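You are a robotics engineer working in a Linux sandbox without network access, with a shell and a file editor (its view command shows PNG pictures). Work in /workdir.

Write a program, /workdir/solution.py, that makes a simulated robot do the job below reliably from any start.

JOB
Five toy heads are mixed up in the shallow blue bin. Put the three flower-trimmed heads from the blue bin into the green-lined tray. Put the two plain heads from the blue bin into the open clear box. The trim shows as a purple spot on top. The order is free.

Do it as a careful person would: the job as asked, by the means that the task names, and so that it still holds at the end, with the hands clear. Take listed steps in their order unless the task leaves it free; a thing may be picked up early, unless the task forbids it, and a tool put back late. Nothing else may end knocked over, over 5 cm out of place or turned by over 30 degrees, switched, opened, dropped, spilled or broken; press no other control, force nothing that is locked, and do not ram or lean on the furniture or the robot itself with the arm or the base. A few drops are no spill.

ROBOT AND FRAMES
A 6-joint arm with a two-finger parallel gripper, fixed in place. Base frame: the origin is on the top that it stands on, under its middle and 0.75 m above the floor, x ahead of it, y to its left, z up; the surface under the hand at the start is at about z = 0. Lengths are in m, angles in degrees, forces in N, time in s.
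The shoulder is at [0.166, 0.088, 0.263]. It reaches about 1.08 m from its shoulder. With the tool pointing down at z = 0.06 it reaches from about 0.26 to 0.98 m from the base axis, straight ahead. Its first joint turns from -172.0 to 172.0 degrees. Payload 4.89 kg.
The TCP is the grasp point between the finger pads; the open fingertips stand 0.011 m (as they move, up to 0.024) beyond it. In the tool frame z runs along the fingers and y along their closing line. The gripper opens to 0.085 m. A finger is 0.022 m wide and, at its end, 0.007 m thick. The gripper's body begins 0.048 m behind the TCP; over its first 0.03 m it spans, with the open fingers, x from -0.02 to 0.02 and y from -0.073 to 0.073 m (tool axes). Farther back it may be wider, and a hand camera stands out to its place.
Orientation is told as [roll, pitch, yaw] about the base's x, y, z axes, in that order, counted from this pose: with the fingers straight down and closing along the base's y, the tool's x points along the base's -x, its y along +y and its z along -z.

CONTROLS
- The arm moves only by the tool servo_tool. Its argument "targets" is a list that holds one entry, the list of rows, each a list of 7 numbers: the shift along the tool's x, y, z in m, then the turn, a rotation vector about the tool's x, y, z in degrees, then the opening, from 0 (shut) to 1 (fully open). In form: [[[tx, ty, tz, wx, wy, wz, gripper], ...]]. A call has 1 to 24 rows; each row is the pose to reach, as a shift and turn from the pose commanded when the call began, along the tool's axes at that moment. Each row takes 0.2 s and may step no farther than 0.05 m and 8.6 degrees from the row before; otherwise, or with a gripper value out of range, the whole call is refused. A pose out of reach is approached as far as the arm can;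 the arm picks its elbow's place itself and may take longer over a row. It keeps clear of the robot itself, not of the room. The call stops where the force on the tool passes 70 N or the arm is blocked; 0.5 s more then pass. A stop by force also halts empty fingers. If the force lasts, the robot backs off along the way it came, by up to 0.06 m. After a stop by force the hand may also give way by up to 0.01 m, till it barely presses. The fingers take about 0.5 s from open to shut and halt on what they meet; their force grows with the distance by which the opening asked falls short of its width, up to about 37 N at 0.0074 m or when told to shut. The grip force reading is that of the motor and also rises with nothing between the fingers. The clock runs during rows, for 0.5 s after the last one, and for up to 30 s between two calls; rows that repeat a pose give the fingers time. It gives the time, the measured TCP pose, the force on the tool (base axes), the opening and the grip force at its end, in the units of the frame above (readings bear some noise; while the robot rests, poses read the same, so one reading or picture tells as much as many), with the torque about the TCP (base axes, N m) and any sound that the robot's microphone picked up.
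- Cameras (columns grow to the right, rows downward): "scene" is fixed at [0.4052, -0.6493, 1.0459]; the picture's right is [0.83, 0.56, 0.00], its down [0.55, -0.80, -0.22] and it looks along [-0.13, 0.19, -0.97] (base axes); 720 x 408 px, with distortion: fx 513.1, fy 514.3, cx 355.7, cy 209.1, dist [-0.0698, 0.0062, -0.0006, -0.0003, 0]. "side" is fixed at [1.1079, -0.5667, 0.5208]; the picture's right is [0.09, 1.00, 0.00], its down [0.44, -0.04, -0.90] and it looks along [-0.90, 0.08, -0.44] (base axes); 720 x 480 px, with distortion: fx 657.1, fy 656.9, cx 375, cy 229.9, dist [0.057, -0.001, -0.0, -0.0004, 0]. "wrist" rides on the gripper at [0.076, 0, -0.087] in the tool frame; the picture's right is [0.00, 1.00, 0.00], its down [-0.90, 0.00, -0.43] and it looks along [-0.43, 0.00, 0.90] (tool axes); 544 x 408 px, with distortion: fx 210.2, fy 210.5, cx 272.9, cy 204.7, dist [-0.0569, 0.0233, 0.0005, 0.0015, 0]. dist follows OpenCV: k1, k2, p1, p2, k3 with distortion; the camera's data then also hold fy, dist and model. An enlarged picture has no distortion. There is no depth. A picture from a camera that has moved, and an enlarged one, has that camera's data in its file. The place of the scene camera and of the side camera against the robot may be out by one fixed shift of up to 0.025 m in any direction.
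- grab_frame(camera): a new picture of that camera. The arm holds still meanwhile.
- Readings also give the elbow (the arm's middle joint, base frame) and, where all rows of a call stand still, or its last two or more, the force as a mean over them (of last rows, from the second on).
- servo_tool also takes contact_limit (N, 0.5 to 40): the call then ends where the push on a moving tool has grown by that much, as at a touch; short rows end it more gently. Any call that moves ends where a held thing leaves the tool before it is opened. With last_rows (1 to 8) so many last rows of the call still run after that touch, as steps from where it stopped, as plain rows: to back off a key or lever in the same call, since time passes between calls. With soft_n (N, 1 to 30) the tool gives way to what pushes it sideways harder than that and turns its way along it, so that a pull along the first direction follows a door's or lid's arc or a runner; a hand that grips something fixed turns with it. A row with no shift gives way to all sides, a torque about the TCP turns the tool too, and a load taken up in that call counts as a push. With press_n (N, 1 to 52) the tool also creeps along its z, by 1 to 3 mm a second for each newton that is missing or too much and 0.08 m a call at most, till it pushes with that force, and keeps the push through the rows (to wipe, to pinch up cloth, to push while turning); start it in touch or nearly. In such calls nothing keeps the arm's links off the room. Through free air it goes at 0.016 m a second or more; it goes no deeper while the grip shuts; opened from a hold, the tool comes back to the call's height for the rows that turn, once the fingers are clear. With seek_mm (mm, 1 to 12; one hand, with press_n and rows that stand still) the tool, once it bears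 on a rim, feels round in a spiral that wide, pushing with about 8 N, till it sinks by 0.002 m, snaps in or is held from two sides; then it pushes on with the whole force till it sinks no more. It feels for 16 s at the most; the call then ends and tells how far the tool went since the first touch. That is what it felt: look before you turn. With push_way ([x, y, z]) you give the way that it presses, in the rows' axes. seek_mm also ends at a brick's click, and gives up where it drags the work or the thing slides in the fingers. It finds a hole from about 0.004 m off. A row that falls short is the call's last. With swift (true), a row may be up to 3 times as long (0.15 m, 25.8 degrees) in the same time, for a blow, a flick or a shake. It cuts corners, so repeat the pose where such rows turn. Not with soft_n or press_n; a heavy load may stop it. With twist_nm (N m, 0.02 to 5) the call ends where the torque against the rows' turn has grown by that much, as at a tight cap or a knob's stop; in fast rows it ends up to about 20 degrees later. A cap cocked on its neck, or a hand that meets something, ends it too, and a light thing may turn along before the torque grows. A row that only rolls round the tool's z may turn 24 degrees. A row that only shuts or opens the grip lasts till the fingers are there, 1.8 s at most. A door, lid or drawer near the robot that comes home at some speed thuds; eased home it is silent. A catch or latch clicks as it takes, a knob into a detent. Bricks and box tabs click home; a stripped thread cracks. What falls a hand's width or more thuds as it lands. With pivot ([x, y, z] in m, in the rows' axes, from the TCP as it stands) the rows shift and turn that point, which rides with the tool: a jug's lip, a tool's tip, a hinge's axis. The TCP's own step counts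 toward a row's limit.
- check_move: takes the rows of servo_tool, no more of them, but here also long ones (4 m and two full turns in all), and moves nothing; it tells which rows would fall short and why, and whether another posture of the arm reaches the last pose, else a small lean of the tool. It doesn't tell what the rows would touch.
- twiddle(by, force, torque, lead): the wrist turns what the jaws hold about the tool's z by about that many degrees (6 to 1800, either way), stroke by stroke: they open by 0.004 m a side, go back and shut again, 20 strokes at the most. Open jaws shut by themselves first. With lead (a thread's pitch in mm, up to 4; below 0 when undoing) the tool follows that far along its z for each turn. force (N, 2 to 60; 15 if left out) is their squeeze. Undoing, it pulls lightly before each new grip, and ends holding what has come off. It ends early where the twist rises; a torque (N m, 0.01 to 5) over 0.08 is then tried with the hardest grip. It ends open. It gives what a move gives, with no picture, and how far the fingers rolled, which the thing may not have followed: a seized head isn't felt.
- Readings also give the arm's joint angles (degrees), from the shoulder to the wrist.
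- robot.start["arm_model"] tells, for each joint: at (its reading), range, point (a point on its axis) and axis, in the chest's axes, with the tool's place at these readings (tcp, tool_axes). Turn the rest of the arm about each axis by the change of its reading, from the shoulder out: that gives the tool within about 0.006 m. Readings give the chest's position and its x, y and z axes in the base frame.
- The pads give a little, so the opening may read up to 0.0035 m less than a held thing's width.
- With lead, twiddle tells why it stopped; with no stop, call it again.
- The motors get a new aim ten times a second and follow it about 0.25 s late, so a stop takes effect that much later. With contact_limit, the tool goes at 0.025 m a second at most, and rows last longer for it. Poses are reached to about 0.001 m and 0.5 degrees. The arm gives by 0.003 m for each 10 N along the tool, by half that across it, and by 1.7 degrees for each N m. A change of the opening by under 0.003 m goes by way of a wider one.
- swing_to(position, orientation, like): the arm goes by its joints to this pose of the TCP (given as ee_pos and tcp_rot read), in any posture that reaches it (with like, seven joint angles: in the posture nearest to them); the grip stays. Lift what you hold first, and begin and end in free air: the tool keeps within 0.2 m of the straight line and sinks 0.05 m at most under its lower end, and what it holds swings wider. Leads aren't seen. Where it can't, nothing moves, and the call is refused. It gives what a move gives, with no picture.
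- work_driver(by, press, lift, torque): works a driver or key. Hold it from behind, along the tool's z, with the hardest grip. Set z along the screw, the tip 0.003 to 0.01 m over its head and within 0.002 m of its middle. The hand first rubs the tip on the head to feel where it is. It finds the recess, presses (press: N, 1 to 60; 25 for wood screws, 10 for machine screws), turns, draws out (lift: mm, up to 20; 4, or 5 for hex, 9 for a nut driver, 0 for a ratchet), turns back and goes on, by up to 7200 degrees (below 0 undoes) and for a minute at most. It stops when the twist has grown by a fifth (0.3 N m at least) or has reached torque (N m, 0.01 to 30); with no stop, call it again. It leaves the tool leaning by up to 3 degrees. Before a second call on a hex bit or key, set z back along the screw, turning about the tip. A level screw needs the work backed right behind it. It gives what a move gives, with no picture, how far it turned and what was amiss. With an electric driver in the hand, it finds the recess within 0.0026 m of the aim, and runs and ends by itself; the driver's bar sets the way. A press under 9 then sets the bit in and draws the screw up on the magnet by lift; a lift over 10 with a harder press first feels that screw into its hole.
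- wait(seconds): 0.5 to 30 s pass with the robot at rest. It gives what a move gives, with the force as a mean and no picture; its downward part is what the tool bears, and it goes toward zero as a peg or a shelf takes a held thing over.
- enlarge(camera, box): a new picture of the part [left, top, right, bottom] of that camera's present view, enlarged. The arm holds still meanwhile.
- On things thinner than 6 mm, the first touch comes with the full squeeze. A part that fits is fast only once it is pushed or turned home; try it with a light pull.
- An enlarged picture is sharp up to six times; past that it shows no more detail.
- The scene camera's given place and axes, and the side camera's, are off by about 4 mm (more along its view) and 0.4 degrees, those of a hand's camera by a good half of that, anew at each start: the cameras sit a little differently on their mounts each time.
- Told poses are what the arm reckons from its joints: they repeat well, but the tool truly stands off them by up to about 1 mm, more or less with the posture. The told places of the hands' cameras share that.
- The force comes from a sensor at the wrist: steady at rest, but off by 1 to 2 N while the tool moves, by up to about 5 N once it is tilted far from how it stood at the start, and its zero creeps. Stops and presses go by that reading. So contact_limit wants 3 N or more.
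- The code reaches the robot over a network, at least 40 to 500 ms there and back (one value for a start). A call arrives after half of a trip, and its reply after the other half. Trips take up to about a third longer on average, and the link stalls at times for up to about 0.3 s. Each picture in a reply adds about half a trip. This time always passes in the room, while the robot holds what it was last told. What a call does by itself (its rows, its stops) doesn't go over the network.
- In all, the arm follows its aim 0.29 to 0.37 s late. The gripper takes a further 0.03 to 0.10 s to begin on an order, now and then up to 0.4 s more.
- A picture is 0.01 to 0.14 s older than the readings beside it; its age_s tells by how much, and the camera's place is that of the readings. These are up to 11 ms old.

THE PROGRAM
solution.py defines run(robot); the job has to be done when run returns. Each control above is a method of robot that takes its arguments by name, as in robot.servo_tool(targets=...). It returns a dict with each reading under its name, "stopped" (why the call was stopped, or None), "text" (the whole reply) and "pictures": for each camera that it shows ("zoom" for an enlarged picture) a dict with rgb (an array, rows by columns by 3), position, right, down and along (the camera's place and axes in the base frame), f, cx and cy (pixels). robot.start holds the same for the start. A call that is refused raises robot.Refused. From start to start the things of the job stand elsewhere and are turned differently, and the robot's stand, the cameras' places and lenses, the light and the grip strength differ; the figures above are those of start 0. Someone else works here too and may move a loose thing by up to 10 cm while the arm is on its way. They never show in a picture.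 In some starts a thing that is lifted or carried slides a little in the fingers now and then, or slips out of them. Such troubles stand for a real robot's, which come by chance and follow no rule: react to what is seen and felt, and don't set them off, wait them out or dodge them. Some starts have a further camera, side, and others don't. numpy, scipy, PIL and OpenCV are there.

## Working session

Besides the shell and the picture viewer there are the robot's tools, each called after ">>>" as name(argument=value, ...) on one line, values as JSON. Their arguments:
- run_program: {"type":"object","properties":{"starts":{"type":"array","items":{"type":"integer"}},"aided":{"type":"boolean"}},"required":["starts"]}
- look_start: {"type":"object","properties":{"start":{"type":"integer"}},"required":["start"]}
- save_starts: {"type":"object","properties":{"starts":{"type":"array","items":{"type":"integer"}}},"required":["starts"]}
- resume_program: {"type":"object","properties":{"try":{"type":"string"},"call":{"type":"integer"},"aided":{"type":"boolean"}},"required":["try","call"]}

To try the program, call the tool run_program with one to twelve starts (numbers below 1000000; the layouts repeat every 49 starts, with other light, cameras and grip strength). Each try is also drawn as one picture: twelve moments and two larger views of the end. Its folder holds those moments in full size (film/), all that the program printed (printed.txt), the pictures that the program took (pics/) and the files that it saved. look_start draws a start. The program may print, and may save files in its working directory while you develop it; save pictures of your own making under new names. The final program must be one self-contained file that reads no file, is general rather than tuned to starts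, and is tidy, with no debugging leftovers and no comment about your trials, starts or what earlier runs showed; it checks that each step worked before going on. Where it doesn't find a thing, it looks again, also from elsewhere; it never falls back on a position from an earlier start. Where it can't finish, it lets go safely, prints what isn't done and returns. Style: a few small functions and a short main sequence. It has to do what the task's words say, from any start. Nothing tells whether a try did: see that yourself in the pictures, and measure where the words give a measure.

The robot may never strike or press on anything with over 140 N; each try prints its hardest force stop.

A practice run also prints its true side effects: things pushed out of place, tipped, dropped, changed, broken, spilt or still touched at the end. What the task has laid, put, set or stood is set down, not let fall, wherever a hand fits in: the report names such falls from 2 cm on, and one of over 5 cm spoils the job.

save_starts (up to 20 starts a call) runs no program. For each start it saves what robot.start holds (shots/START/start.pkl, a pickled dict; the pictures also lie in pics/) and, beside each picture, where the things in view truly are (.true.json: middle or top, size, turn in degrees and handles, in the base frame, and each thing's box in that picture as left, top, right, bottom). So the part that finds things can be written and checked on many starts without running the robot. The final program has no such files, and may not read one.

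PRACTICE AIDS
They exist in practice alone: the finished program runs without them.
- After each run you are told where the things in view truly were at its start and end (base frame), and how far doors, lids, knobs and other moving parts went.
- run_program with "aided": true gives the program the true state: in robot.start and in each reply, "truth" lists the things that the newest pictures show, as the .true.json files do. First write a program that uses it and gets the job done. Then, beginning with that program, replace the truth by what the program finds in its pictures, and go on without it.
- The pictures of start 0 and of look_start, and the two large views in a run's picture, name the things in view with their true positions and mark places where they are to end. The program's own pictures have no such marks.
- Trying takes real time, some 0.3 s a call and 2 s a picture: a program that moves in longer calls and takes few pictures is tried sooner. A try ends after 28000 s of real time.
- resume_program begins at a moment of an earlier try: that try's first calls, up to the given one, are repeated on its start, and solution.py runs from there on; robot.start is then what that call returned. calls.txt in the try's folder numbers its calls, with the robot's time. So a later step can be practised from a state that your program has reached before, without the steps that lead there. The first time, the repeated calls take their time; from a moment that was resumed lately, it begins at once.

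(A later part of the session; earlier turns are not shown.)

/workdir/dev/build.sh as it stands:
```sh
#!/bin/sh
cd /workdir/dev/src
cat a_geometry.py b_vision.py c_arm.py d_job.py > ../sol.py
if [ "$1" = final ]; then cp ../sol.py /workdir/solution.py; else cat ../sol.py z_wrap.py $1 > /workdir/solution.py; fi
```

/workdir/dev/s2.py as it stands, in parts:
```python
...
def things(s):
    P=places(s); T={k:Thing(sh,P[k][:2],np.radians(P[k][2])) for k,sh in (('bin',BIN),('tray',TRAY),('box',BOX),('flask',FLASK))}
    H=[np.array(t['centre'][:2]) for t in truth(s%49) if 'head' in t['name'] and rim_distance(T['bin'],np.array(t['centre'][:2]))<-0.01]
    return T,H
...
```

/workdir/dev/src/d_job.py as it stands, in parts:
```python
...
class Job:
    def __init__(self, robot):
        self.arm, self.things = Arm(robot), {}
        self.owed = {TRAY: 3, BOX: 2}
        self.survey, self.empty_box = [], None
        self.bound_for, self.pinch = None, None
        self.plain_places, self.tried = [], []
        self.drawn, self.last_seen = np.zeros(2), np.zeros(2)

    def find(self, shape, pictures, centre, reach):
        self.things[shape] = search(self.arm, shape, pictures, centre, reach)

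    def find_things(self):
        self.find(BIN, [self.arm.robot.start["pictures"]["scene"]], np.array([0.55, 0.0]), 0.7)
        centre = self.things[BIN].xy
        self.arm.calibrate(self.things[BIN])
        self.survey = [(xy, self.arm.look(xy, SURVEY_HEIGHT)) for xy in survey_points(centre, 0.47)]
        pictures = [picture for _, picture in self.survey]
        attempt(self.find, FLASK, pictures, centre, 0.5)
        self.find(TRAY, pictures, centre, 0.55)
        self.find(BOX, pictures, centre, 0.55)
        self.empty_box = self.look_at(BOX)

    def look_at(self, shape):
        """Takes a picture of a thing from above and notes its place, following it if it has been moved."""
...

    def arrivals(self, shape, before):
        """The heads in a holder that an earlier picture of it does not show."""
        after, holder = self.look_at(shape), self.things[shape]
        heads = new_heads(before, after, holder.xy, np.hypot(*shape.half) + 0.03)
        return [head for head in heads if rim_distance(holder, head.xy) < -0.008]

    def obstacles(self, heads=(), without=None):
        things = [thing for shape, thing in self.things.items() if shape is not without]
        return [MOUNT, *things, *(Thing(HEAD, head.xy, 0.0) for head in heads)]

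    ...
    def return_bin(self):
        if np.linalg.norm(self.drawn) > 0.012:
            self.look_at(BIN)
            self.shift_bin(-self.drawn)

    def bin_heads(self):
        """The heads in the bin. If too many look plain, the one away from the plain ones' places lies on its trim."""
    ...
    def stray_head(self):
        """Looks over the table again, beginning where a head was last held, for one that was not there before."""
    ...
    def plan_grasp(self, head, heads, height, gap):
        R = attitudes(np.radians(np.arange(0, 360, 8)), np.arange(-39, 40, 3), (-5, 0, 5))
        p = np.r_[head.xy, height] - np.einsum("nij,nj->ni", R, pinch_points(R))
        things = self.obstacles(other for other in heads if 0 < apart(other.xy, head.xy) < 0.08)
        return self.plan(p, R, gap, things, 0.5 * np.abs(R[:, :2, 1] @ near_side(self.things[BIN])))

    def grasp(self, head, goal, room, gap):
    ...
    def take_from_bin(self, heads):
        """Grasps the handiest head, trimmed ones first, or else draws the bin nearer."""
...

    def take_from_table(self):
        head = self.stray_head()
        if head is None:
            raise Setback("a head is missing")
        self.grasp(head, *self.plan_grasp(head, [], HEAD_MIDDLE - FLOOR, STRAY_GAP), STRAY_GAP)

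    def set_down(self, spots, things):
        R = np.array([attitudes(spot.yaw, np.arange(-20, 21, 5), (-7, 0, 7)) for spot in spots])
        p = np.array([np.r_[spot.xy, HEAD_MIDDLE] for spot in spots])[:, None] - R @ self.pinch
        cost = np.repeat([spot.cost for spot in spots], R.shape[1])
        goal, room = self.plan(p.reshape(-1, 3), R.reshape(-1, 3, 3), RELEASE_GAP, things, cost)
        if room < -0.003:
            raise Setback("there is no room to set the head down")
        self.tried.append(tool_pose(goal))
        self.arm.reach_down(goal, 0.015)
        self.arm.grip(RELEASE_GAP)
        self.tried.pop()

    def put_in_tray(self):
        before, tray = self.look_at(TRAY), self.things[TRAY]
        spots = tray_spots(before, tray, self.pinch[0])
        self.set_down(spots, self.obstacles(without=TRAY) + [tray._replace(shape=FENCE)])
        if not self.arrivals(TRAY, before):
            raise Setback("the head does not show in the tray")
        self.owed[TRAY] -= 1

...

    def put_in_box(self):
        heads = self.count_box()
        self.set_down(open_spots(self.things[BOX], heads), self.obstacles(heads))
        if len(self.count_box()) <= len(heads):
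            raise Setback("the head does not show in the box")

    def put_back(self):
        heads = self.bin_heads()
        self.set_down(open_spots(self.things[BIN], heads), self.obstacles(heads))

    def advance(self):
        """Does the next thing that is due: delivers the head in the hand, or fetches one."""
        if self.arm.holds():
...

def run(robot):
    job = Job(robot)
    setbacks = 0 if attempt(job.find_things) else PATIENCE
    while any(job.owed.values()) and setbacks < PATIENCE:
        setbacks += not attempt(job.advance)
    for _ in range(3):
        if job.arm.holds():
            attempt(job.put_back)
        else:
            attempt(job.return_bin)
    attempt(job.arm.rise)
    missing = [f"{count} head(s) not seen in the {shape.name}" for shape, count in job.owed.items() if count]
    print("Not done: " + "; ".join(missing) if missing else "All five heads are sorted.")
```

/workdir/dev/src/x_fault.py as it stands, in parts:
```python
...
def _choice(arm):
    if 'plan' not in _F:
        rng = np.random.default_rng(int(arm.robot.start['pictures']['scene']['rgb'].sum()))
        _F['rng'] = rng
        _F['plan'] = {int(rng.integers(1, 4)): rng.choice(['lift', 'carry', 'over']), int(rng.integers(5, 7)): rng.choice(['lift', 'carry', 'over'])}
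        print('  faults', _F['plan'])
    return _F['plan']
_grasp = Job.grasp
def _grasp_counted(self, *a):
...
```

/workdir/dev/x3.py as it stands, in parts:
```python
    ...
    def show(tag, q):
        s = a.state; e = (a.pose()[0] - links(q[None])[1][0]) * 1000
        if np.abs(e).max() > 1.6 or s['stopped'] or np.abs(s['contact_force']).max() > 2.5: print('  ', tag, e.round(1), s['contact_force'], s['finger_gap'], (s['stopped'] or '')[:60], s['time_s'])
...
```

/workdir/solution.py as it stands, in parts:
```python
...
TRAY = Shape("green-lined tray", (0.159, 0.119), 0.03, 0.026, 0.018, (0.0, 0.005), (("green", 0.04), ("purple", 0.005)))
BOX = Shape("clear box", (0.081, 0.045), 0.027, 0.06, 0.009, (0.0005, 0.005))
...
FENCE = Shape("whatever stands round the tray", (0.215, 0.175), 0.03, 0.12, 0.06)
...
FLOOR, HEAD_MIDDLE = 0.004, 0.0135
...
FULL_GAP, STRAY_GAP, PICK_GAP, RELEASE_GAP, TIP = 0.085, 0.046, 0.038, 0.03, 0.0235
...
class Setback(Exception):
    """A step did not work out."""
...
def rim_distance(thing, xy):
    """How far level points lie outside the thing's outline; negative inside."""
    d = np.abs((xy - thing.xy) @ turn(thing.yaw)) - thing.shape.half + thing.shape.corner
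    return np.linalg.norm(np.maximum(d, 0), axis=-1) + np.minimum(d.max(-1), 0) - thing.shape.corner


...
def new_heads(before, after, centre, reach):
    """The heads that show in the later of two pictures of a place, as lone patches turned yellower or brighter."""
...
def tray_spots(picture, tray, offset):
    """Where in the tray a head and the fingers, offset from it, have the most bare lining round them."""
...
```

>>> run_program(starts=[220,221,222,223,224,225], aided=true)

```text
start 220: the program ran to its end; ended at 278 s after 106 calls; force stops 0; side effects: none; picture: runs/015_start220/film.png
truly, at the start (base frame, m): flower-trimmed head middle [0.466, -0.398, 0.016], turned -1.0 degrees; green-lined tray middle [0.306, -0.728, 0.013], turned -14.0 degrees; flower-trimmed head middle [0.474, -0.264, 0.015], turned -1.0 degrees; flower-trimmed head middle [0.506, -0.337, 0.016], turned 0.0 degrees; plain toy head middle [0.537, -0.411, 0.013], turned 0.0 degrees; sample box middle [0.111, -0.39, 0.03], turned 95.0 degrees; plain toy head middle [0.435, -0.324, 0.014], turned 0.0 degrees; flask lid middle [0.355, -0.543, 0.197], turned 0.0 degrees; tyre bag middle [0.238, -0.443, 0.025]; vacuum flask middle [0.355, -0.543, 0.1], turned 0.0 degrees; flower-trimmed head middle [0.263, -0.582, 0.016], turned -37.0 degrees; flower-trimmed head middle [0.245, -0.588, 0.015], turned -118.0 degrees; bear cub figure middle [0.094, -0.64, 0.048], turned 48.0 degrees; bear cub figure middle [0.069, -0.597, 0.027], turned -25.0 degrees; bear cub figure middle [0.069, -0.612, 0.036], turned -140.0 degrees; bear cub figure middle [0.089, -0.596, 0.015], turned -90.0 degrees
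truly, at the end (base frame, m): flower-trimmed head middle [0.403, -0.718, 0.014], turned -41.0 degrees; green-lined tray middle [0.306, -0.728, 0.013], turned -14.0 degrees; flower-trimmed head middle [0.277, -0.684, 0.033], turned 127.0 degrees; flower-trimmed head middle [0.353, -0.845, 0.015], turned -51.0 degrees; plain toy head middle [0.537, -0.411, 0.013], turned 0.0 degrees; sample box middle [0.111, -0.39, 0.03], turned 95.0 degrees; plain toy head middle [0.435, -0.325, 0.014], turned 0.0 degrees; flask lid middle [0.355, -0.543, 0.197], turned 0.0 degrees; vacuum flask middle [0.355, -0.543, 0.1], turned 0.0 degrees; plain toy head middle [0.525, -0.63, 0.046], turned -48.0 degrees; flower-trimmed head middle [0.383, -0.605, 0.029], turned -70.0 degrees; plain toy head middle [0.532, -0.594, 0.041], turned -55.0 degrees; plain toy head middle [0.519, -0.614, 0.034], turned -178.0 degrees; plain toy head middle [0.503, -0.581, 0.028], turned 57.0 degrees; plain toy head middle [0.541, -0.614, 0.043], turned 34.0 degrees; plain toy head middle [0.524, -0.576, 0.032], turned -75.0 degrees
truly, parts that move: dial turns from 0 (shut) to 355 (open) degrees: 0 at the start, 0 to 0 on the way, 0 at the end
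  faults {3: np.str_('carry'), 5: np.str_('lift')}
lution.py", line 472, in look_at
    picture = self.arm.look(aim)
  File "solution.py", line 691, in _look_logged
    p = _look(self, *a, **k); _LOG[-1][2]['position'] = p['position']; return p
  File "solution.py", line 396, in look
    self.move(view_posture(xy, height, roll))
    ~~~~~~~~~^^^^^^^^^^^^^^^^^^^^^^^^^^^^^^^^
  File "solution.py", line 378, in move
    return self.send(np.c_[(p - p0) @ R0, Rot.from_matrix(R0.T @ R).as_rotvec(degrees=True)].tolist(), **options)
           ~~~~~~~~~^^^^^^^^^^^^^^^^^^^^^^^^^^^^^^^^^^^^^^^^^^^^^^^^^^^^^^^^^^^^^^^^^^^^^^^^^^^^^^^^^^^^^^^^^^^^^
  File "solution.py", line 728, in _send_faulty
    r = self.robot.servo_tool(targets=[R]); print('  dropped', kind, self.bound_for.name, r['ee_pos'], r['time_s'])
                                                                     ^^^^^^^^^^^^^^
AttributeError: 'Arm' object has no attribute 'bound_for'

t 277 cpu 33 pics 33 drawn 0

start 221: the program ran to its end; ended at 269 s after 91 calls; force stops 0; side effects: spare trimmed was dropped, not set down; flower-trimmed head was let fall 11 cm into its place; picture: runs/015_start221/film.png
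truly, at the start (base frame, m): flower-trimmed head middle [0.932, -0.293, 0.016], turned -46.0 degrees; green-lined tray middle [0.586, -0.413, 0.013], turned -59.0 degrees; flower-trimmed head middle [1.033, -0.203, 0.015], turned -46.0 degrees; flower-trimmed head middle [1.003, -0.278, 0.016], turned -45.0 degrees; plain toy head middle [0.974, -0.352, 0.013], turned -45.0 degrees; sample box middle [0.832, 0.041, 0.03], turned 70.0 degrees; plain toy head middle [0.962, -0.218, 0.014], turned -45.0 degrees; desk fan vanes middle [0.433, 0.33, 0.265], turned to 0.0 degrees (shut 0.0, open 180.0); bench scale middle [0.633, 0.124, 0.009], turned 135.0 degrees; bench scale tare button middle [0.655, 0.224, 0.019], slid to -0.0 (shut 0.0, open 0.002); desk fan speed dial middle [0.443, 0.303, 0.047], turned to 0.0 degrees (shut 0.0, open 120.0); desk fan middle [0.419, 0.369, 0.2], turned 20.0 degrees; bear cub figure middle [0.429, -0.075, 0.042], turned 73.0 degrees; bear cub figure middle [0.449, -0.095, 0.04], turned 80.0 degrees; bear cub figure middle [0.396, -0.061, 0.035], turned 5.0 degrees; bear cub figure middle [0.418, -0.092, 0.043], turned 123.0 degrees
truly, at the end (base frame, m): flower-trimmed head middle [0.58, -0.477, 0.014], turned 20.0 degrees; green-lined tray middle [0.586, -0.413, 0.013], turned -59.0 degrees; flower-trimmed head middle [0.546, -0.523, 0.014], turned -21.0 degrees; flower-trimmed head middle [0.962, -0.262, 0.016], turned -44.0 degrees; plain toy head middle [0.932, -0.336, 0.013], turned -44.0 degrees; sample box middle [0.832, 0.041, 0.03], turned 70.0 degrees; plain toy head middle [0.921, -0.203, 0.014], turned -45.0 degrees; flower-trimmed head middle [0.638, -0.453, 0.015], turned -39.0 degrees; flower-trimmed head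 middle [0.611, -0.464, 0.012], turned -167.0 degrees; flower-trimmed head middle [0.601, -0.491, 0.014], turned 96.0 degrees; flower-trimmed head middle [0.667, -0.45, 0.015], turned -62.0 degrees; flower-trimmed head middle [0.597, -0.448, 0.013], turned -44.0 degrees; flower-trimmed head middle [0.646, -0.424, 0.017], turned -42.0 degrees; flower-trimmed head middle [0.605, -0.427, 0.015], turned -93.0 degrees; flower-trimmed head middle [0.575, -0.453, 0.012], turned -126.0 degrees; flower-trimmed head middle [0.667, -0.42, 0.017], turned 118.0 degrees
truly, parts that move: desk fan vanes turns from 0 (shut) to 180 (open) degrees: 0 at the start, 0 to 0 on the way, 0 at the end; bench scale tare button slides from 0 (shut) to 2 (open) mm: -0 at the start, -0 to -0 on the way, -0 at the end; desk fan speed dial turns from 0 (shut) to 120 (open) degrees: 0 at the start, 0 to 0 on the way, 0 at the end
  faults {2: np.str_('over'), 6: np.str_('lift')}
  MOVED shallow bin [0.976, -0.265, 0.039] [0.935, -0.25, 0.039] attempt/advance/take_from_bin/draw_bin/shift_bin/look_at:bin/look 164.0
~~~~~~~~~^^^^^^^^^^^^^^^^^^^^^^^^^^^^^^^^^^^^^^^^^^^^^^^^^^^^^^^^^^^^^^^^^^^^
  File "solution.py", line 597, in set_down
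    self.arm.reach_down(goal, 0.015)
    ~~~~~~~~~~~~~~~~~~~^^^^^^^^^^^^^
  File "solution.py", line 389, in reach_down
    self.move(lifted(goal, HOVER_HEIGHT))
    ~~~~~~~~~^^^^^^^^^^^^^^^^^^^^^^^^^^^^
  File "solution.py", line 378, in move
    return self.send(np.c_[(p - p0) @ R0, Rot.from_matrix(R0.T @ R).as_rotvec(degrees=True)].tolist(), **options)
           ~~~~~~~~~^^^^^^^^^^^^^^^^^^^^^^^^^^^^^^^^^^^^^^^^^^^^^^^^^^^^^^^^^^^^^^^^^^^^^^^^^^^^^^^^^^^^^^^^^^^^^
  File "solution.py", line 728, in _send_faulty
    r = self.robot.servo_tool(targets=[R]); print('  dropped', kind, self.bound_for.name, r['ee_pos'], r['time_s'])
                                                                     ^^^^^^^^^^^^^^
AttributeError: 'Arm' object has no attribute 'bound_for'

t 269 cpu 27 pics 26 drawn 1

start 222: the program ran to its end; ended at 298 s after 102 calls; force stops 0; side effects: spare trimmed was dropped, not set down; flower-trimmed head was let fall 27 cm into its place; picture: runs/015_start222/film.png
truly, at the start (base frame, m): flower-trimmed head middle [0.516, -0.398, 0.016], turned -1.0 degrees; green-lined tray middle [0.356, -0.728, 0.013], turned -14.0 degrees; flower-trimmed head middle [0.524, -0.264, 0.015], turned -1.0 degrees; flower-trimmed head middle [0.556, -0.337, 0.016], turned 0.0 degrees; plain toy head middle [0.587, -0.411, 0.013], turned 0.0 degrees; sample box middle [0.173, -0.407, 0.03], turned -81.0 degrees; plain toy head middle [0.485, -0.324, 0.014], turned 0.0 degrees; bear cub figure middle [0.011, -0.62, 0.043], turned 168.0 degrees; bear cub figure middle [0.007, -0.599, 0.042], turned 118.0 degrees; bear cub figure middle [0.035, -0.6, 0.04], turned 125.0 degrees; bear cub figure middle [0.028, -0.632, 0.042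], turned 14.0 degrees; bear cub figure middle [0.056, -0.667, 0.047], turned 49.0 degrees; bear cub figure middle [0.071, -0.692, 0.053], turned -104.0 degrees; bear cub figure middle [0.072, -0.636, 0.041], turned 15.0 degrees; bear cub figure middle [0.065, -0.616, 0.033], turned -69.0 degrees; bear cub figure middle [0.051, -0.604, 0.033], turned -27.0 degrees
truly, at the end (base frame, m): flower-trimmed head middle [0.423, -0.811, 0.015], turned -39.0 degrees; green-lined tray middle [0.356, -0.728, 0.013], turned -14.0 degrees; flower-trimmed head middle [0.466, -0.67, 0.016], turned 100.0 degrees; flower-trimmed head middle [0.406, -0.849, 0.015], turned -64.0 degrees; plain toy head middle [0.588, -0.411, 0.013], turned 1.0 degrees; sample box middle [0.173, -0.407, 0.03], turned -81.0 degrees; plain toy head middle [0.485, -0.325, 0.014], turned 1.0 degrees; flask lid middle [0.405, -0.543, 0.197], turned 0.0 degrees; vacuum flask middle [0.405, -0.543, 0.1], turned 0.0 degrees; flower-trimmed head middle [0.433, -0.604, 0.029], turned -69.0 degrees; plain toy head middle [0.575, -0.63, 0.046], turned -48.0 degrees; flower-trimmed head middle [0.44, -0.633, 0.016], turned 136.0 degrees; flower-trimmed head middle [0.446, -0.613, 0.016], turned -116.0 degrees; flower-trimmed head middle [0.418, -0.63, 0.016], turned -147.0 degrees; flower-trimmed head middle [0.433, -0.655, 0.013], turned 104.0 degrees; flower-trimmed head middle [0.463, -0.645, 0.012], turned 28.0 degrees
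truly, parts that move: dial turns from 0 (shut) to 355 (open) degrees: 0 at the start, 0 to 0 on the way, 0 at the end
  faults {3: np.str_('carry'), 6: np.str_('lift')}
lution.py", line 472, in look_at
    picture = self.arm.look(aim)
  File "solution.py", line 691, in _look_logged
    p = _look(self, *a, **k); _LOG[-1][2]['position'] = p['position']; return p
  File "solution.py", line 396, in look
    self.move(view_posture(xy, height, roll))
    ~~~~~~~~~^^^^^^^^^^^^^^^^^^^^^^^^^^^^^^^^
  File "solution.py", line 378, in move
    return self.send(np.c_[(p - p0) @ R0, Rot.from_matrix(R0.T @ R).as_rotvec(degrees=True)].tolist(), **options)
           ~~~~~~~~~^^^^^^^^^^^^^^^^^^^^^^^^^^^^^^^^^^^^^^^^^^^^^^^^^^^^^^^^^^^^^^^^^^^^^^^^^^^^^^^^^^^^^^^^^^^^^
  File "solution.py", line 728, in _send_faulty
    r = self.robot.servo_tool(targets=[R]); print('  dropped', kind, self.bound_for.name, r['ee_pos'], r['time_s'])
                                                                     ^^^^^^^^^^^^^^
AttributeError: 'Arm' object has no attribute 'bound_for'

t 298 cpu 32 pics 31 drawn 0

start 223: the program ran to its end; ended at 187 s after 64 calls; force stops 0; side effects: none; picture: runs/015_start223/film.png
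truly, at the start (base frame, m): flower-trimmed head middle [0.516, -0.398, 0.016], turned -1.0 degrees; green-lined tray middle [0.356, -0.728, 0.013], turned -14.0 degrees; flower-trimmed head middle [0.524, -0.264, 0.015], turned -1.0 degrees; flower-trimmed head middle [0.556, -0.337, 0.016], turned 0.0 degrees; plain toy head middle [0.587, -0.411, 0.013], turned 0.0 degrees; sample box middle [0.232, -0.274, 0.03], turned -157.0 degrees; plain toy head middle [0.485, -0.324, 0.014], turned 0.0 degrees; flask lid middle [0.405, -0.543, 0.197], turned 0.0 degrees; vacuum flask middle [0.405, -0.543, 0.1], turned 0.0 degrees; shallow bin middle [0.528, -0.348, 0.039], turned 24.0 degrees; tyre bag middle [0.288, -0.443, 0.025]; liner sheet middle [0.538, -0.343, 0.013], its own corners [[0.5, -0.503, 0.005], [0.664, -0.431, 0.054], [0.559, -0.192, 0.052], [0.396, -0.263, 0.005]], 93% lying open; plastic flower middle [0.449, -0.529, 0.002], turned 16.0 degrees; flower-trimmed head middle [0.313, -0.582, 0.016], turned -37.0 degrees; plain toy head middle [0.562, -0.525, 0.019], turned 33.0 degrees; flower-trimmed head middle [0.433, -0.604, 0.029], turned -70.0 degrees
truly, at the end (base frame, m): flower-trimmed head middle [0.516, -0.398, 0.016], turned -1.0 degrees; green-lined tray middle [0.356, -0.728, 0.013], turned -14.0 degrees; flower-trimmed head middle [0.524, -0.264, 0.016], turned 0.0 degrees; flower-trimmed head middle [0.448, -0.578, 0.01], turned 76.0 degrees; plain toy head middle [0.587, -0.411, 0.014], turned -1.0 degrees; sample box middle [0.232, -0.274, 0.03], turned -157.0 degrees; plain toy head middle [0.484, -0.324, 0.014], turned 1.0 degrees; flask lid middle [0.405, -0.543, 0.197], turned 0.0 degrees; vacuum flask middle [0.405, -0.543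, 0.1], turned 0.0 degrees; plain toy head middle [0.575, -0.63, 0.046], turned -48.0 degrees; flower-trimmed head middle [0.433, -0.604, 0.029], turned -70.0 degrees; plain toy head middle [0.569, -0.614, 0.034], turned -178.0 degrees; flower-trimmed head middle [0.445, -0.614, 0.016], turned -116.0 degrees; flower-trimmed head middle [0.44, -0.634, 0.016], turned 134.0 degrees; flower-trimmed head middle [0.466, -0.621, 0.013], turned 17.0 degrees; plain toy head middle [0.565, -0.657, 0.033], turned -159.0 degrees
truly, parts that move: dial turns from 0 (shut) to 355 (open) degrees: 0 at the start, 0 to 0 on the way, 0 at the end; bench scale tare button slides from 0 (shut) to 2 (open) mm: -0 at the start, -0 to -0 on the way, -0 at the end
  faults {1: np.str_('carry'), 5: np.str_('lift')}
lution.py", line 472, in look_at
    picture = self.arm.look(aim)
  File "solution.py", line 691, in _look_logged
    p = _look(self, *a, **k); _LOG[-1][2]['position'] = p['position']; return p
  File "solution.py", line 396, in look
    self.move(view_posture(xy, height, roll))
    ~~~~~~~~~^^^^^^^^^^^^^^^^^^^^^^^^^^^^^^^^
  File "solution.py", line 378, in move
    return self.send(np.c_[(p - p0) @ R0, Rot.from_matrix(R0.T @ R).as_rotvec(degrees=True)].tolist(), **options)
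           ~~~~~~~~~^^^^^^^^^^^^^^^^^^^^^^^^^^^^^^^^^^^^^^^^^^^^^^^^^^^^^^^^^^^^^^^^^^^^^^^^^^^^^^^^^^^^^^^^^^^^^
  File "solution.py", line 728, in _send_faulty
    r = self.robot.servo_tool(targets=[R]); print('  dropped', kind, self.bound_for.name, r['ee_pos'], r['time_s'])
                                                                     ^^^^^^^^^^^^^^
AttributeError: 'Arm' object has no attribute 'bound_for'

t 187 cpu 20 pics 25 drawn 0

start 224: the program ran to its end; ended at 297 s after 107 calls; force stops 0; side effects: none; picture: runs/015_start224/film.png
truly, at the start (base frame, m): flower-trimmed head middle [0.932, -0.293, 0.016], turned -46.0 degrees; green-lined tray middle [0.586, -0.413, 0.013], turned -59.0 degrees; flower-trimmed head middle [1.033, -0.203, 0.015], turned -46.0 degrees; flower-trimmed head middle [1.003, -0.278, 0.016], turned -45.0 degrees; plain toy head middle [0.974, -0.352, 0.013], turned -45.0 degrees; sample box middle [0.899, 0.036, 0.03], turned -107.0 degrees; plain toy head middle [0.962, -0.218, 0.014], turned -45.0 degrees; desk fan vanes middle [0.433, 0.33, 0.265], turned to 0.0 degrees (shut 0.0, open 180.0); desk fan middle [0.419, 0.369, 0.2], turned 20.0 degrees; bench scale middle [0.633, 0.124, 0.009], turned 135.0 degrees; desk fan speed dial middle [0.443, 0.303, 0.047], turned to 0.0 degrees (shut 0.0, open 120.0); bear cub figure middle [0.429, -0.075, 0.042], turned 73.0 degrees; bear cub figure middle [0.396, -0.061, 0.035], turned 5.0 degrees; bear cub figure middle [0.449, -0.095, 0.04], turned 80.0 degrees; bear cub figure middle [0.418, -0.092, 0.043], turned 123.0 degrees; bear cub figure middle [0.405, -0.054, 0.023], turned 104.0 degrees
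truly, at the end (base frame, m): flower-trimmed head middle [0.887, -0.277, 0.016], turned -49.0 degrees; green-lined tray middle [0.586, -0.413, 0.013], turned -59.0 degrees; flower-trimmed head middle [0.541, -0.528, 0.015], turned -43.0 degrees; flower-trimmed head middle [0.583, -0.515, 0.015], turned 175.0 degrees; plain toy head middle [0.933, -0.333, 0.014], turned -43.0 degrees; sample box middle [0.899, 0.036, 0.03], turned -107.0 degrees; plain toy head middle [0.924, -0.202, 0.014], turned -44.0 degrees; shallow bin middle [0.936, -0.249, 0.039], turned -22.0 degrees; liner sheet middle [0.947, -0.252, 0.013], its own corners [[0.807, -0.339, 0.004], [0.973, -0.404, 0.053], [1.069, -0.162, 0.055], [0.903, -0.096, 0.004]], 93% lying open; plain toy head middle [0.875, -0.415, 0.019], turned -12.0 degrees; vacuum flask middle [0.751, -0.316, 0.1], turned -45.0 degrees; plain toy head middle [0.904, -0.43, 0.031], turned 135.0 degrees; plain toy head middle [0.88, -0.432, 0.028], turned 78.0 degrees; plain toy head middle [0.894, -0.43, 0.015], turned 77.0 degrees; plain toy head middle [0.851, -0.43, 0.025], turned 81.0 degrees; plain toy head middle [0.867, -0.43, 0.013], turned -48.0 degrees
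truly, parts that move: desk fan vanes turns from 0 (shut) to 180 (open) degrees: 0 at the start, 0 to 0 on the way, 0 at the end; desk fan speed dial turns from 0 (shut) to 120 (open) degrees: 0 at the start, 0 to 0 on the way, 0 at the end; bench scale tare button slides from 0 (shut) to 2 (open) mm: -0 at the start, -0 to -0 on the way, -0 at the end
  faults {3: np.str_('lift'), 6: np.str_('lift')}
  MOVED shallow bin [0.976, -0.265, 0.039] [0.936, -0.249, 0.039] attempt/advance/take_from_bin/draw_bin/shift_bin/look_at:bin/look 156.6
, in _look_logged
    p = _look(self, *a, **k); _LOG[-1][2]['position'] = p['position']; return p
  File "solution.py", line 395, in look
    self.rise(height)
    ~~~~~~~~~^^^^^^^^
  File "solution.py", line 383, in rise
    self.move(lifted(posture(*self.pose()), level))
    ~~~~~~~~~^^^^^^^^^^^^^^^^^^^^^^^^^^^^^^^^^^^^^^
  File "solution.py", line 378, in move
    return self.send(np.c_[(p - p0) @ R0, Rot.from_matrix(R0.T @ R).as_rotvec(degrees=True)].tolist(), **options)
           ~~~~~~~~~^^^^^^^^^^^^^^^^^^^^^^^^^^^^^^^^^^^^^^^^^^^^^^^^^^^^^^^^^^^^^^^^^^^^^^^^^^^^^^^^^^^^^^^^^^^^^
  File "solution.py", line 728, in _send_faulty
    r = self.robot.servo_tool(targets=[R]); print('  dropped', kind, self.bound_for.name, r['ee_pos'], r['time_s'])
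                                                                     ^^^^^^^^^^^^^^
AttributeError: 'Arm' object has no attribute 'bound_for'

t 297 cpu 31 pics 28 drawn 1

start 225: the program ran to its end; ended at 294 s after 105 calls; force stops 0; side effects: trimmed was dropped, not set down; flower-trimmed head was let fall 5 cm into its place; picture: runs/015_start225/film.png
truly, at the start (base frame, m): flower-trimmed head middle [0.932, -0.293, 0.016], turned -46.0 degrees; green-lined tray middle [0.586, -0.413, 0.013], turned -59.0 degrees; flower-trimmed head middle [1.033, -0.203, 0.015], turned -46.0 degrees; flower-trimmed head middle [1.003, -0.278, 0.016], turned -45.0 degrees; plain toy head middle [0.974, -0.352, 0.013], turned -45.0 degrees; sample box middle [0.832, 0.068, 0.03], turned -125.0 degrees; plain toy head middle [0.962, -0.218, 0.014], turned -45.0 degrees; bear cub figure middle [0.449, -0.095, 0.04], turned 80.0 degrees; bear cub figure middle [0.429, -0.075, 0.042], turned 73.0 degrees; bear cub figure middle [0.418, -0.092, 0.043], turned 123.0 degrees; bear cub figure middle [0.45, -0.147, 0.041], turned -30.0 degrees; bear cub figure middle [0.5, -0.164, 0.036], turned 175.0 degrees; bear cub figure middle [0.421, -0.113, 0.042], turned -31.0 degrees; bear cub figure middle [0.498, -0.2, 0.048], turned 3.0 degrees; bear cub figure middle [0.457, -0.109, 0.033], turned -72.0 degrees; bear cub figure middle [0.459, -0.128, 0.033], turned -114.0 degrees
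truly, at the end (base frame, m): flower-trimmed head middle [0.545, -0.53, 0.015], turned 120.0 degrees; green-lined tray middle [0.586, -0.413, 0.013], turned -59.0 degrees; flower-trimmed head middle [0.636, -0.478, 0.015], turned -19.0 degrees; flower-trimmed head middle [0.94, -0.266, 0.014], turned -93.0 degrees; plain toy head middle [0.932, -0.335, 0.014], turned -46.0 degrees; sample box middle [0.832, 0.068, 0.03], turned -125.0 degrees; plain toy head middle [0.921, -0.202, 0.014], turned -44.0 degrees; shallow bin middle [0.935, -0.249, 0.039], turned -21.0 degrees; liner sheet middle [0.945, -0.253, 0.013], its own corners [[0.806, -0.339, 0.005], [0.972, -0.404, 0.052], [1.067, -0.161, 0.052], [0.901, -0.096, 0.005]], 93% lying open; plain toy head middle [0.904, -0.43, 0.031], turned 135.0 degrees; plain toy head middle [0.875, -0.415, 0.019], turned -12.0 degrees; plain toy head middle [0.894, -0.43, 0.015], turned 77.0 degrees; plain toy head middle [0.88, -0.432, 0.028], turned 78.0 degrees; plain toy head middle [0.912, -0.444, 0.016], turned 129.0 degrees; plain toy head middle [0.905, -0.451, 0.035], turned -150.0 degrees; plain toy head middle [0.867, -0.43, 0.013], turned -48.0 degrees
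truly, parts that move: bench scale tare button slides from 0 (shut) to 2 (open) mm: -0 at the start, -0 to -0 on the way, -0 at the end
  faults {3: np.str_('lift'), 5: np.str_('over')}
  MOVED shallow bin [0.976, -0.265, 0.039] [0.935, -0.249, 0.039] attempt/advance/take_from_bin/draw_bin/shift_bin/look_at:bin/look 155.4
, in _look_logged
    p = _look(self, *a, **k); _LOG[-1][2]['position'] = p['position']; return p
  File "solution.py", line 395, in look
    self.rise(height)
    ~~~~~~~~~^^^^^^^^
  File "solution.py", line 383, in rise
    self.move(lifted(posture(*self.pose()), level))
    ~~~~~~~~~^^^^^^^^^^^^^^^^^^^^^^^^^^^^^^^^^^^^^^
  File "solution.py", line 378, in move
    return self.send(np.c_[(p - p0) @ R0, Rot.from_matrix(R0.T @ R).as_rotvec(degrees=True)].tolist(), **options)
           ~~~~~~~~~^^^^^^^^^^^^^^^^^^^^^^^^^^^^^^^^^^^^^^^^^^^^^^^^^^^^^^^^^^^^^^^^^^^^^^^^^^^^^^^^^^^^^^^^^^^^^
  File "solution.py", line 728, in _send_faulty
    r = self.robot.servo_tool(targets=[R]); print('  dropped', kind, self.bound_for.name, r['ee_pos'], r['time_s'])
                                                                     ^^^^^^^^^^^^^^
AttributeError: 'Arm' object has no attribute 'bound_for'

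t 294 cpu 31 pics 28 drawn 1
```

```bash
cd /workdir/dev/src; python - <<'E'
s=open('d_job.py').read()
s=s.replace("self.survey, self.empty_box = [], None","self.survey, self.before = [], {}")
s=s.replace("""        self.find(TRAY, pictures, centre, 0.55)
        self.find(BOX, pictures, centre, 0.55)
        self.empty_box = self.look_at(BOX)
""","""        for shape in (TRAY, BOX):
            self.find(shape, pictures, centre, 0.55)
            self.before[shape] = self.look_at(shape)
""")
old=s[s.index("    def arrivals"):s.index("    def obstacles")]
s=s.replace(old,'''    def arrivals(self, shape, picture):
        """The heads in a holder that the earlier picture of it does not show."""
        holder = self.things[shape]
        heads = new_heads(self.before[shape], picture, holder.xy, np.hypot(*shape.half) + 0.03)
        return [head for head in heads if rim_distance(holder, head.xy) < -0.008]

    def count_tray(self):
        picture = self.look_at(TRAY)
        if not self.arrivals(TRAY, picture):
            raise Setback("the head does not show in the tray")
        self.owed[TRAY] -= 1
        self.before[TRAY] = picture

    def count_box(self):
        heads = self.arrivals(BOX, self.look_at(BOX))
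        self.owed[BOX] = max(2 - len(heads), 0)
        return heads

''')
old=s[s.index("    def put_in_tray"):s.index("    def put_in_box")]
s=s.replace(old,'''    def put_in_tray(self):
        self.before[TRAY], tray = self.look_at(TRAY), self.things[TRAY]
        spots = tray_spots(self.before[TRAY], tray, self.pinch[0])
        self.set_down(spots, self.obstacles(without=TRAY) + [tray._replace(shape=FENCE)])
        self.count_tray()

''')
old=s[s.index("    def take_from_table"):s.index("    def set_down")]
s=s.replace(old,'''    def track_down(self):
        """Accounts for a head that is no longer in the bin: it may lie in the box, on the table or in the tray."""
        self.return_bin()
        self.count_box()
        head = any(self.owed.values()) and self.stray_head()
        if head:
            self.grasp(head, *self.plan_grasp(head, [], HEAD_MIDDLE - FLOOR, STRAY_GAP), STRAY_GAP)
        elif self.owed[TRAY]:
            self.count_tray()
        elif self.owed[BOX]:
            raise Setback("a plain head is missing")

''')
old=s[s.index("        heads = self.bin_heads()\n        if heads:"):s.index("def run(robot)")]
s=s.replace(old,'''        heads = self.bin_heads()
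        self.take_from_bin(heads) if heads else self.track_down()


''')
open('d_job.py','w').write(s)
s=open('x_fault.py').read()
s=s.replace("self.bound_for.name","_JOB[0].bound_for.name").replace("rng.choice(['lift', 'carry', 'over'])","str(rng.choice(['lift', 'carry', 'over']))").replace("int(rng.integers(5, 7))","int(rng.integers(4, 6))")
s=s.replace("_grasp = Job.grasp","""_stray = Job.stray_head
def _stray_said(self):
    h = _stray(self); print('  stray', h, self.arm.robot.t); return h
Job.stray_head = _stray_said
_grasp = Job.grasp""")
open('x_fault.py','w').write(s)
E
../build.sh x_fault.py; python -c "
import sys; sys.path.insert(0,'/workdir'); import solution"; python -m pyflakes /workdir/solution.py 2>/dev/null
```

```text
(no output)
```

>>> run_program(starts=[220,223,224,225], aided=true)

```text
start 220: the program ran to its end; ended at 1527 s after 1105 calls; force stops 0; side effects: spare head is still touched; spare trimmed was dropped, not set down; flower-trimmed head was let fall 19 cm into its place; picture: runs/016_start220/film.png
truly, at the start (base frame, m): flower-trimmed head middle [0.466, -0.398, 0.016], turned -1.0 degrees; green-lined tray middle [0.306, -0.728, 0.013], turned -14.0 degrees; flower-trimmed head middle [0.474, -0.264, 0.015], turned -1.0 degrees; flower-trimmed head middle [0.506, -0.337, 0.016], turned 0.0 degrees; plain toy head middle [0.537, -0.411, 0.013], turned 0.0 degrees; sample box middle [0.111, -0.39, 0.03], turned 95.0 degrees; plain toy head middle [0.435, -0.324, 0.014], turned 0.0 degrees; flask lid middle [0.355, -0.543, 0.197], turned 0.0 degrees; tyre bag middle [0.238, -0.443, 0.025]; vacuum flask middle [0.355, -0.543, 0.1], turned 0.0 degrees; flower-trimmed head middle [0.263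, -0.582, 0.016], turned -37.0 degrees; flower-trimmed head middle [0.245, -0.588, 0.015], turned -118.0 degrees; bear cub figure middle [0.094, -0.64, 0.048], turned 48.0 degrees; bear cub figure middle [0.069, -0.597, 0.027], turned -25.0 degrees; bear cub figure middle [0.069, -0.612, 0.036], turned -140.0 degrees; bear cub figure middle [0.089, -0.596, 0.015], turned -90.0 degrees
truly, at the end (base frame, m): flower-trimmed head middle [0.36, -0.833, 0.014], turned 3.0 degrees; green-lined tray middle [0.306, -0.728, 0.013], turned -14.0 degrees; flower-trimmed head middle [0.421, -0.575, 0.008], turned -33.0 degrees; flower-trimmed head middle [0.378, -0.818, 0.014], turned -45.0 degrees; plain toy head middle [0.537, -0.41, 0.013], turned 0.0 degrees; sample box middle [0.111, -0.39, 0.03], turned 95.0 degrees; plain toy head middle [0.075, -0.415, 0.284], turned -90.0 degrees; tyre bag middle [0.238, -0.443, 0.025]; flask lid middle [0.355, -0.543, 0.197], turned 0.0 degrees; bench scale middle [-0.04, -0.315, 0.009], turned 180.0 degrees; bear cub figure middle [0.069, -0.597, 0.027], turned -25.0 degrees; bear cub figure middle [0.069, -0.612, 0.036], turned -140.0 degrees; bear cub figure middle [-0.015, -0.6, 0.04], turned 125.0 degrees; bear cub figure middle [0.047, -0.609, 0.031], turned -14.0 degrees; bear cub figure middle [0.001, -0.604, 0.033], turned -27.0 degrees; bear cub figure middle [-0.043, -0.599, 0.042], turned 118.0 degrees
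truly, parts that move: dial turns from 0 (shut) to 355 (open) degrees: 0 at the start, 0 to 0 on the way, 0 at the end
  faults {3: 'carry', 4: 'lift'}
  dropped carry green-lined tray [0.4269, -0.5822, 0.2989] 282.7
Setback: the head slipped out
  dropped lift clear box [0.4334, -0.3245, 0.0645] 304.3
Setback: the head slipped out
iterencode_dict(o, _current_indent_level)
    yield from chunks
    yield from chunks
    yield from chunks
    yield from chunks
    yield buf + _floatstr(value)
                ~~~~~~~~~^^^^^^^
RecursionError: maximum recursion depth exceeded

t 1526 cpu 45 pics 38 drawn 0

start 223: the program ran to its end; ended at 583 s after 201 calls; force stops 0; side effects: spare trimmed was dropped, not set down; flower-trimmed head was let fall 11 cm into its place; picture: runs/016_start223/film.png
truly, at the start (base frame, m): flower-trimmed head middle [0.516, -0.398, 0.016], turned -1.0 degrees; green-lined tray middle [0.356, -0.728, 0.013], turned -14.0 degrees; flower-trimmed head middle [0.524, -0.264, 0.015], turned -1.0 degrees; flower-trimmed head middle [0.556, -0.337, 0.016], turned 0.0 degrees; plain toy head middle [0.587, -0.411, 0.013], turned 0.0 degrees; sample box middle [0.232, -0.274, 0.03], turned -157.0 degrees; plain toy head middle [0.485, -0.324, 0.014], turned 0.0 degrees; flask lid middle [0.405, -0.543, 0.197], turned 0.0 degrees; vacuum flask middle [0.405, -0.543, 0.1], turned 0.0 degrees; shallow bin middle [0.528, -0.348, 0.039], turned 24.0 degrees; tyre bag middle [0.288, -0.443, 0.025]; liner sheet middle [0.538, -0.343, 0.013], its own corners [[0.5, -0.503, 0.005], [0.664, -0.431, 0.054], [0.559, -0.192, 0.052], [0.396, -0.263, 0.005]], 93% lying open; plastic flower middle [0.449, -0.529, 0.002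], turned 16.0 degrees; flower-trimmed head middle [0.313, -0.582, 0.016], turned -37.0 degrees; plain toy head middle [0.562, -0.525, 0.019], turned 33.0 degrees; flower-trimmed head middle [0.433, -0.604, 0.029], turned -70.0 degrees
truly, at the end (base frame, m): flower-trimmed head middle [0.425, -0.813, 0.015], turned -40.0 degrees; green-lined tray middle [0.356, -0.728, 0.013], turned -14.0 degrees; flower-trimmed head middle [0.442, -0.712, 0.016], turned 11.0 degrees; flower-trimmed head middle [0.41, -0.852, 0.015], turned -51.0 degrees; plain toy head middle [0.216, -0.291, 0.013], turned -138.0 degrees; sample box middle [0.227, -0.279, 0.03], turned -155.0 degrees; plain toy head middle [0.24, -0.259, 0.013], turned -84.0 degrees; flask lid middle [0.405, -0.543, 0.197], turned 0.0 degrees; flower-trimmed head middle [0.355, -0.787, 0.016], turned -72.0 degrees; flower-trimmed head middle [0.377, -0.764, 0.012], turned -81.0 degrees; flower-trimmed head middle [0.359, -0.748, 0.012], turned 51.0 degrees; flower-trimmed head middle [0.389, -0.745, 0.013], turned 3.0 degrees; flower-trimmed head middle [0.381, -0.797, 0.013], turned 61.0 degrees; flower-trimmed head middle [0.335, -0.757, 0.014], turned 132.0 degrees; flower-trimmed head middle [0.33, -0.778, 0.013], turned -154.0 degrees; flower-trimmed head middle [0.38, -0.724, 0.015], turned -48.0 degrees
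truly, parts that move: dial turns from 0 (shut) to 355 (open) degrees: 0 at the start, 0 to 0 on the way, 0 at the end; bench scale tare button slides from 0 (shut) to 2 (open) mm: -0 at the start, -0 to -0 on the way, -0 at the end
  faults {3: 'over', 4: 'lift'}
  dropped over green-lined tray [0.4372, -0.728, 0.1365] 326.7
Setback: the head slipped out
  dropped lift clear box [0.4843, -0.3257, 0.0642] 356.2
Setback: the head slipped out
  MOVED sample box [0.232, -0.274, 0.03] [0.227, -0.279, 0.03] attempt/advance/put_in_box/count_box/look_at:box/look 471.4
  stray None 573.0
All five heads are sorted.
t 582 cpu 48 pics 58 drawn 0

start 224: the program ran to its end; ended at 538 s after 198 calls; force stops 0; side effects: none; picture: runs/016_start224/film.png
truly, at the start (base frame, m): flower-trimmed head middle [0.932, -0.293, 0.016], turned -46.0 degrees; green-lined tray middle [0.586, -0.413, 0.013], turned -59.0 degrees; flower-trimmed head middle [1.033, -0.203, 0.015], turned -46.0 degrees; flower-trimmed head middle [1.003, -0.278, 0.016], turned -45.0 degrees; plain toy head middle [0.974, -0.352, 0.013], turned -45.0 degrees; sample box middle [0.899, 0.036, 0.03], turned -107.0 degrees; plain toy head middle [0.962, -0.218, 0.014], turned -45.0 degrees; desk fan vanes middle [0.433, 0.33, 0.265], turned to 0.0 degrees (shut 0.0, open 180.0); desk fan middle [0.419, 0.369, 0.2], turned 20.0 degrees; bench scale middle [0.633, 0.124, 0.009], turned 135.0 degrees; desk fan speed dial middle [0.443, 0.303, 0.047], turned to 0.0 degrees (shut 0.0, open 120.0); bear cub figure middle [0.429, -0.075, 0.042], turned 73.0 degrees; bear cub figure middle [0.396, -0.061, 0.035], turned 5.0 degrees; bear cub figure middle [0.449, -0.095, 0.04],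 turned 80.0 degrees; bear cub figure middle [0.418, -0.092, 0.043], turned 123.0 degrees; bear cub figure middle [0.405, -0.054, 0.023], turned 104.0 degrees
truly, at the end (base frame, m): flower-trimmed head middle [0.634, -0.484, 0.014], turned 13.0 degrees; green-lined tray middle [0.586, -0.413, 0.013], turned -59.0 degrees; flower-trimmed head middle [0.538, -0.528, 0.015], turned -38.0 degrees; flower-trimmed head middle [0.581, -0.518, 0.014], turned -103.0 degrees; plain toy head middle [0.912, 0.05, 0.013], turned 21.0 degrees; sample box middle [0.899, 0.036, 0.03], turned -107.0 degrees; plain toy head middle [0.877, 0.024, 0.013], turned 107.0 degrees; flask lid middle [0.751, -0.316, 0.197], turned -45.0 degrees; shallow bin middle [0.976, -0.265, 0.039], turned -22.0 degrees; vacuum flask middle [0.751, -0.316, 0.1], turned -45.0 degrees; liner sheet middle [0.987, -0.268, 0.014], its own corners [[0.847, -0.354, 0.004], [1.013, -0.42, 0.054], [1.11, -0.177, 0.057], [0.943, -0.111, 0.005]], 93% lying open; plain toy head middle [0.904, -0.43, 0.031], turned 135.0 degrees; plain toy head middle [0.875, -0.415, 0.019], turned -12.0 degrees; plain toy head middle [0.88, -0.432, 0.028], turned 78.0 degrees; plain toy head middle [0.905, -0.451, 0.035], turned -150.0 degrees; plain toy head middle [0.863, -0.444, 0.032], turned 115.0 degrees
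truly, parts that move: desk fan vanes turns from 0 (shut) to 180 (open) degrees: 0 at the start, 0 to 0 on the way, 0 at the end; desk fan speed dial turns from 0 (shut) to 120 (open) degrees: 0 at the start, 0 to 0 on the way, 0 at the end; bench scale tare button slides from 0 (shut) to 2 (open) mm: -0 at the start, -0 to -0 on the way, -0 at the end
  faults {3: 'lift', 5: 'lift'}
  MOVED shallow bin [0.976, -0.265, 0.039] [0.935, -0.249, 0.039] attempt/advance/take_from_bin/draw_bin/shift_bin/look_at:bin/look 163.4
  dropped lift green-lined tray [0.9789, -0.21, 0.0668] 295.8
Setback: the head slipped out
  dropped lift clear box [0.9265, -0.2017, 0.0652] 391.9
Setback: the head slipped out
All five heads are sorted.
t 537 cpu 46 pics 41 drawn 2

start 225: the program ran to its end; ended at 840 s after 332 calls; force stops 0; side effects: spare trimmed was dropped, not set down; flower-trimmed head was let fall 25 cm into its place; picture: runs/016_start225/film.png
truly, at the start (base frame, m): flower-trimmed head middle [0.932, -0.293, 0.016], turned -46.0 degrees; green-lined tray middle [0.586, -0.413, 0.013], turned -59.0 degrees; flower-trimmed head middle [1.033, -0.203, 0.015], turned -46.0 degrees; flower-trimmed head middle [1.003, -0.278, 0.016], turned -45.0 degrees; plain toy head middle [0.974, -0.352, 0.013], turned -45.0 degrees; sample box middle [0.832, 0.068, 0.03], turned -125.0 degrees; plain toy head middle [0.962, -0.218, 0.014], turned -45.0 degrees; bear cub figure middle [0.449, -0.095, 0.04], turned 80.0 degrees; bear cub figure middle [0.429, -0.075, 0.042], turned 73.0 degrees; bear cub figure middle [0.418, -0.092, 0.043], turned 123.0 degrees; bear cub figure middle [0.45, -0.147, 0.041], turned -30.0 degrees; bear cub figure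 middle [0.5, -0.164, 0.036], turned 175.0 degrees; bear cub figure middle [0.421, -0.113, 0.042], turned -31.0 degrees; bear cub figure middle [0.498, -0.2, 0.048], turned 3.0 degrees; bear cub figure middle [0.457, -0.109, 0.033], turned -72.0 degrees; bear cub figure middle [0.459, -0.128, 0.033], turned -114.0 degrees
truly, at the end (base frame, m): flower-trimmed head middle [0.545, -0.531, 0.015], turned 120.0 degrees; green-lined tray middle [0.586, -0.413, 0.013], turned -59.0 degrees; flower-trimmed head middle [0.696, -0.407, 0.03], turned -10.0 degrees; flower-trimmed head middle [0.584, -0.512, 0.015], turned 166.0 degrees; plain toy head middle [0.83, 0.047, 0.013], turned -177.0 degrees; sample box middle [0.832, 0.068, 0.03], turned -125.0 degrees; plain toy head middle [0.832, 0.089, 0.013], turned 63.0 degrees; flask lid middle [0.751, -0.316, 0.197], turned -45.0 degrees; vacuum flask middle [0.751, -0.316, 0.1], turned -45.0 degrees; flower-trimmed head middle [0.605, -0.426, 0.015], turned -93.0 degrees; flower-trimmed head middle [0.597, -0.447, 0.013], turned -41.0 degrees; flower-trimmed head middle [0.646, -0.424, 0.017], turned -42.0 degrees; flower-trimmed head middle [0.592, -0.411, 0.015], turned 61.0 degrees; flower-trimmed head middle [0.613, -0.461, 0.012], turned -174.0 degrees; flower-trimmed head middle [0.638, -0.453, 0.015], turned -39.0 degrees; flower-trimmed head middle [0.593, -0.387, 0.017], turned 139.0 degrees
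truly, parts that move: bench scale tare button slides from 0 (shut) to 2 (open) mm: -0 at the start, -0 to -0 on the way, -0 at the end
  faults {1: 'carry', 5: 'lift'}
  MOVED shallow bin [0.976, -0.265, 0.039] [0.936, -0.25, 0.039] attempt/advance/take_from_bin/draw_bin/shift_bin/look_at:bin/look 163.6
  dropped carry green-lined tray [0.7906, -0.3413, 0.2979] 192.9
Setback: the head slipped out
  dropped lift clear box [0.9306, -0.3348, 0.0659] 393.2
Setback: the head slipped out
  stray Head(xy=array([ 1.08206519, -0.00504161]), trimmed=True) 517.8
Setback: the head slipped out
  stray None 595.5
Setback: the head does not show in the tray
  stray None 660.1
Setback: the head does not show in the tray
  stray None 725.5
Setback: the head does not show in the tray
  stray Head(xy=array([ 1.14963496, -0.22687827]), trimmed=True) 768.5
Setback: the head is out of reach
  stray None 834.5
Setback: the head does not show in the tray
Not done: 1 head(s) not seen in the green-lined tray
t 839 cpu 60 pics 101 drawn 2
```

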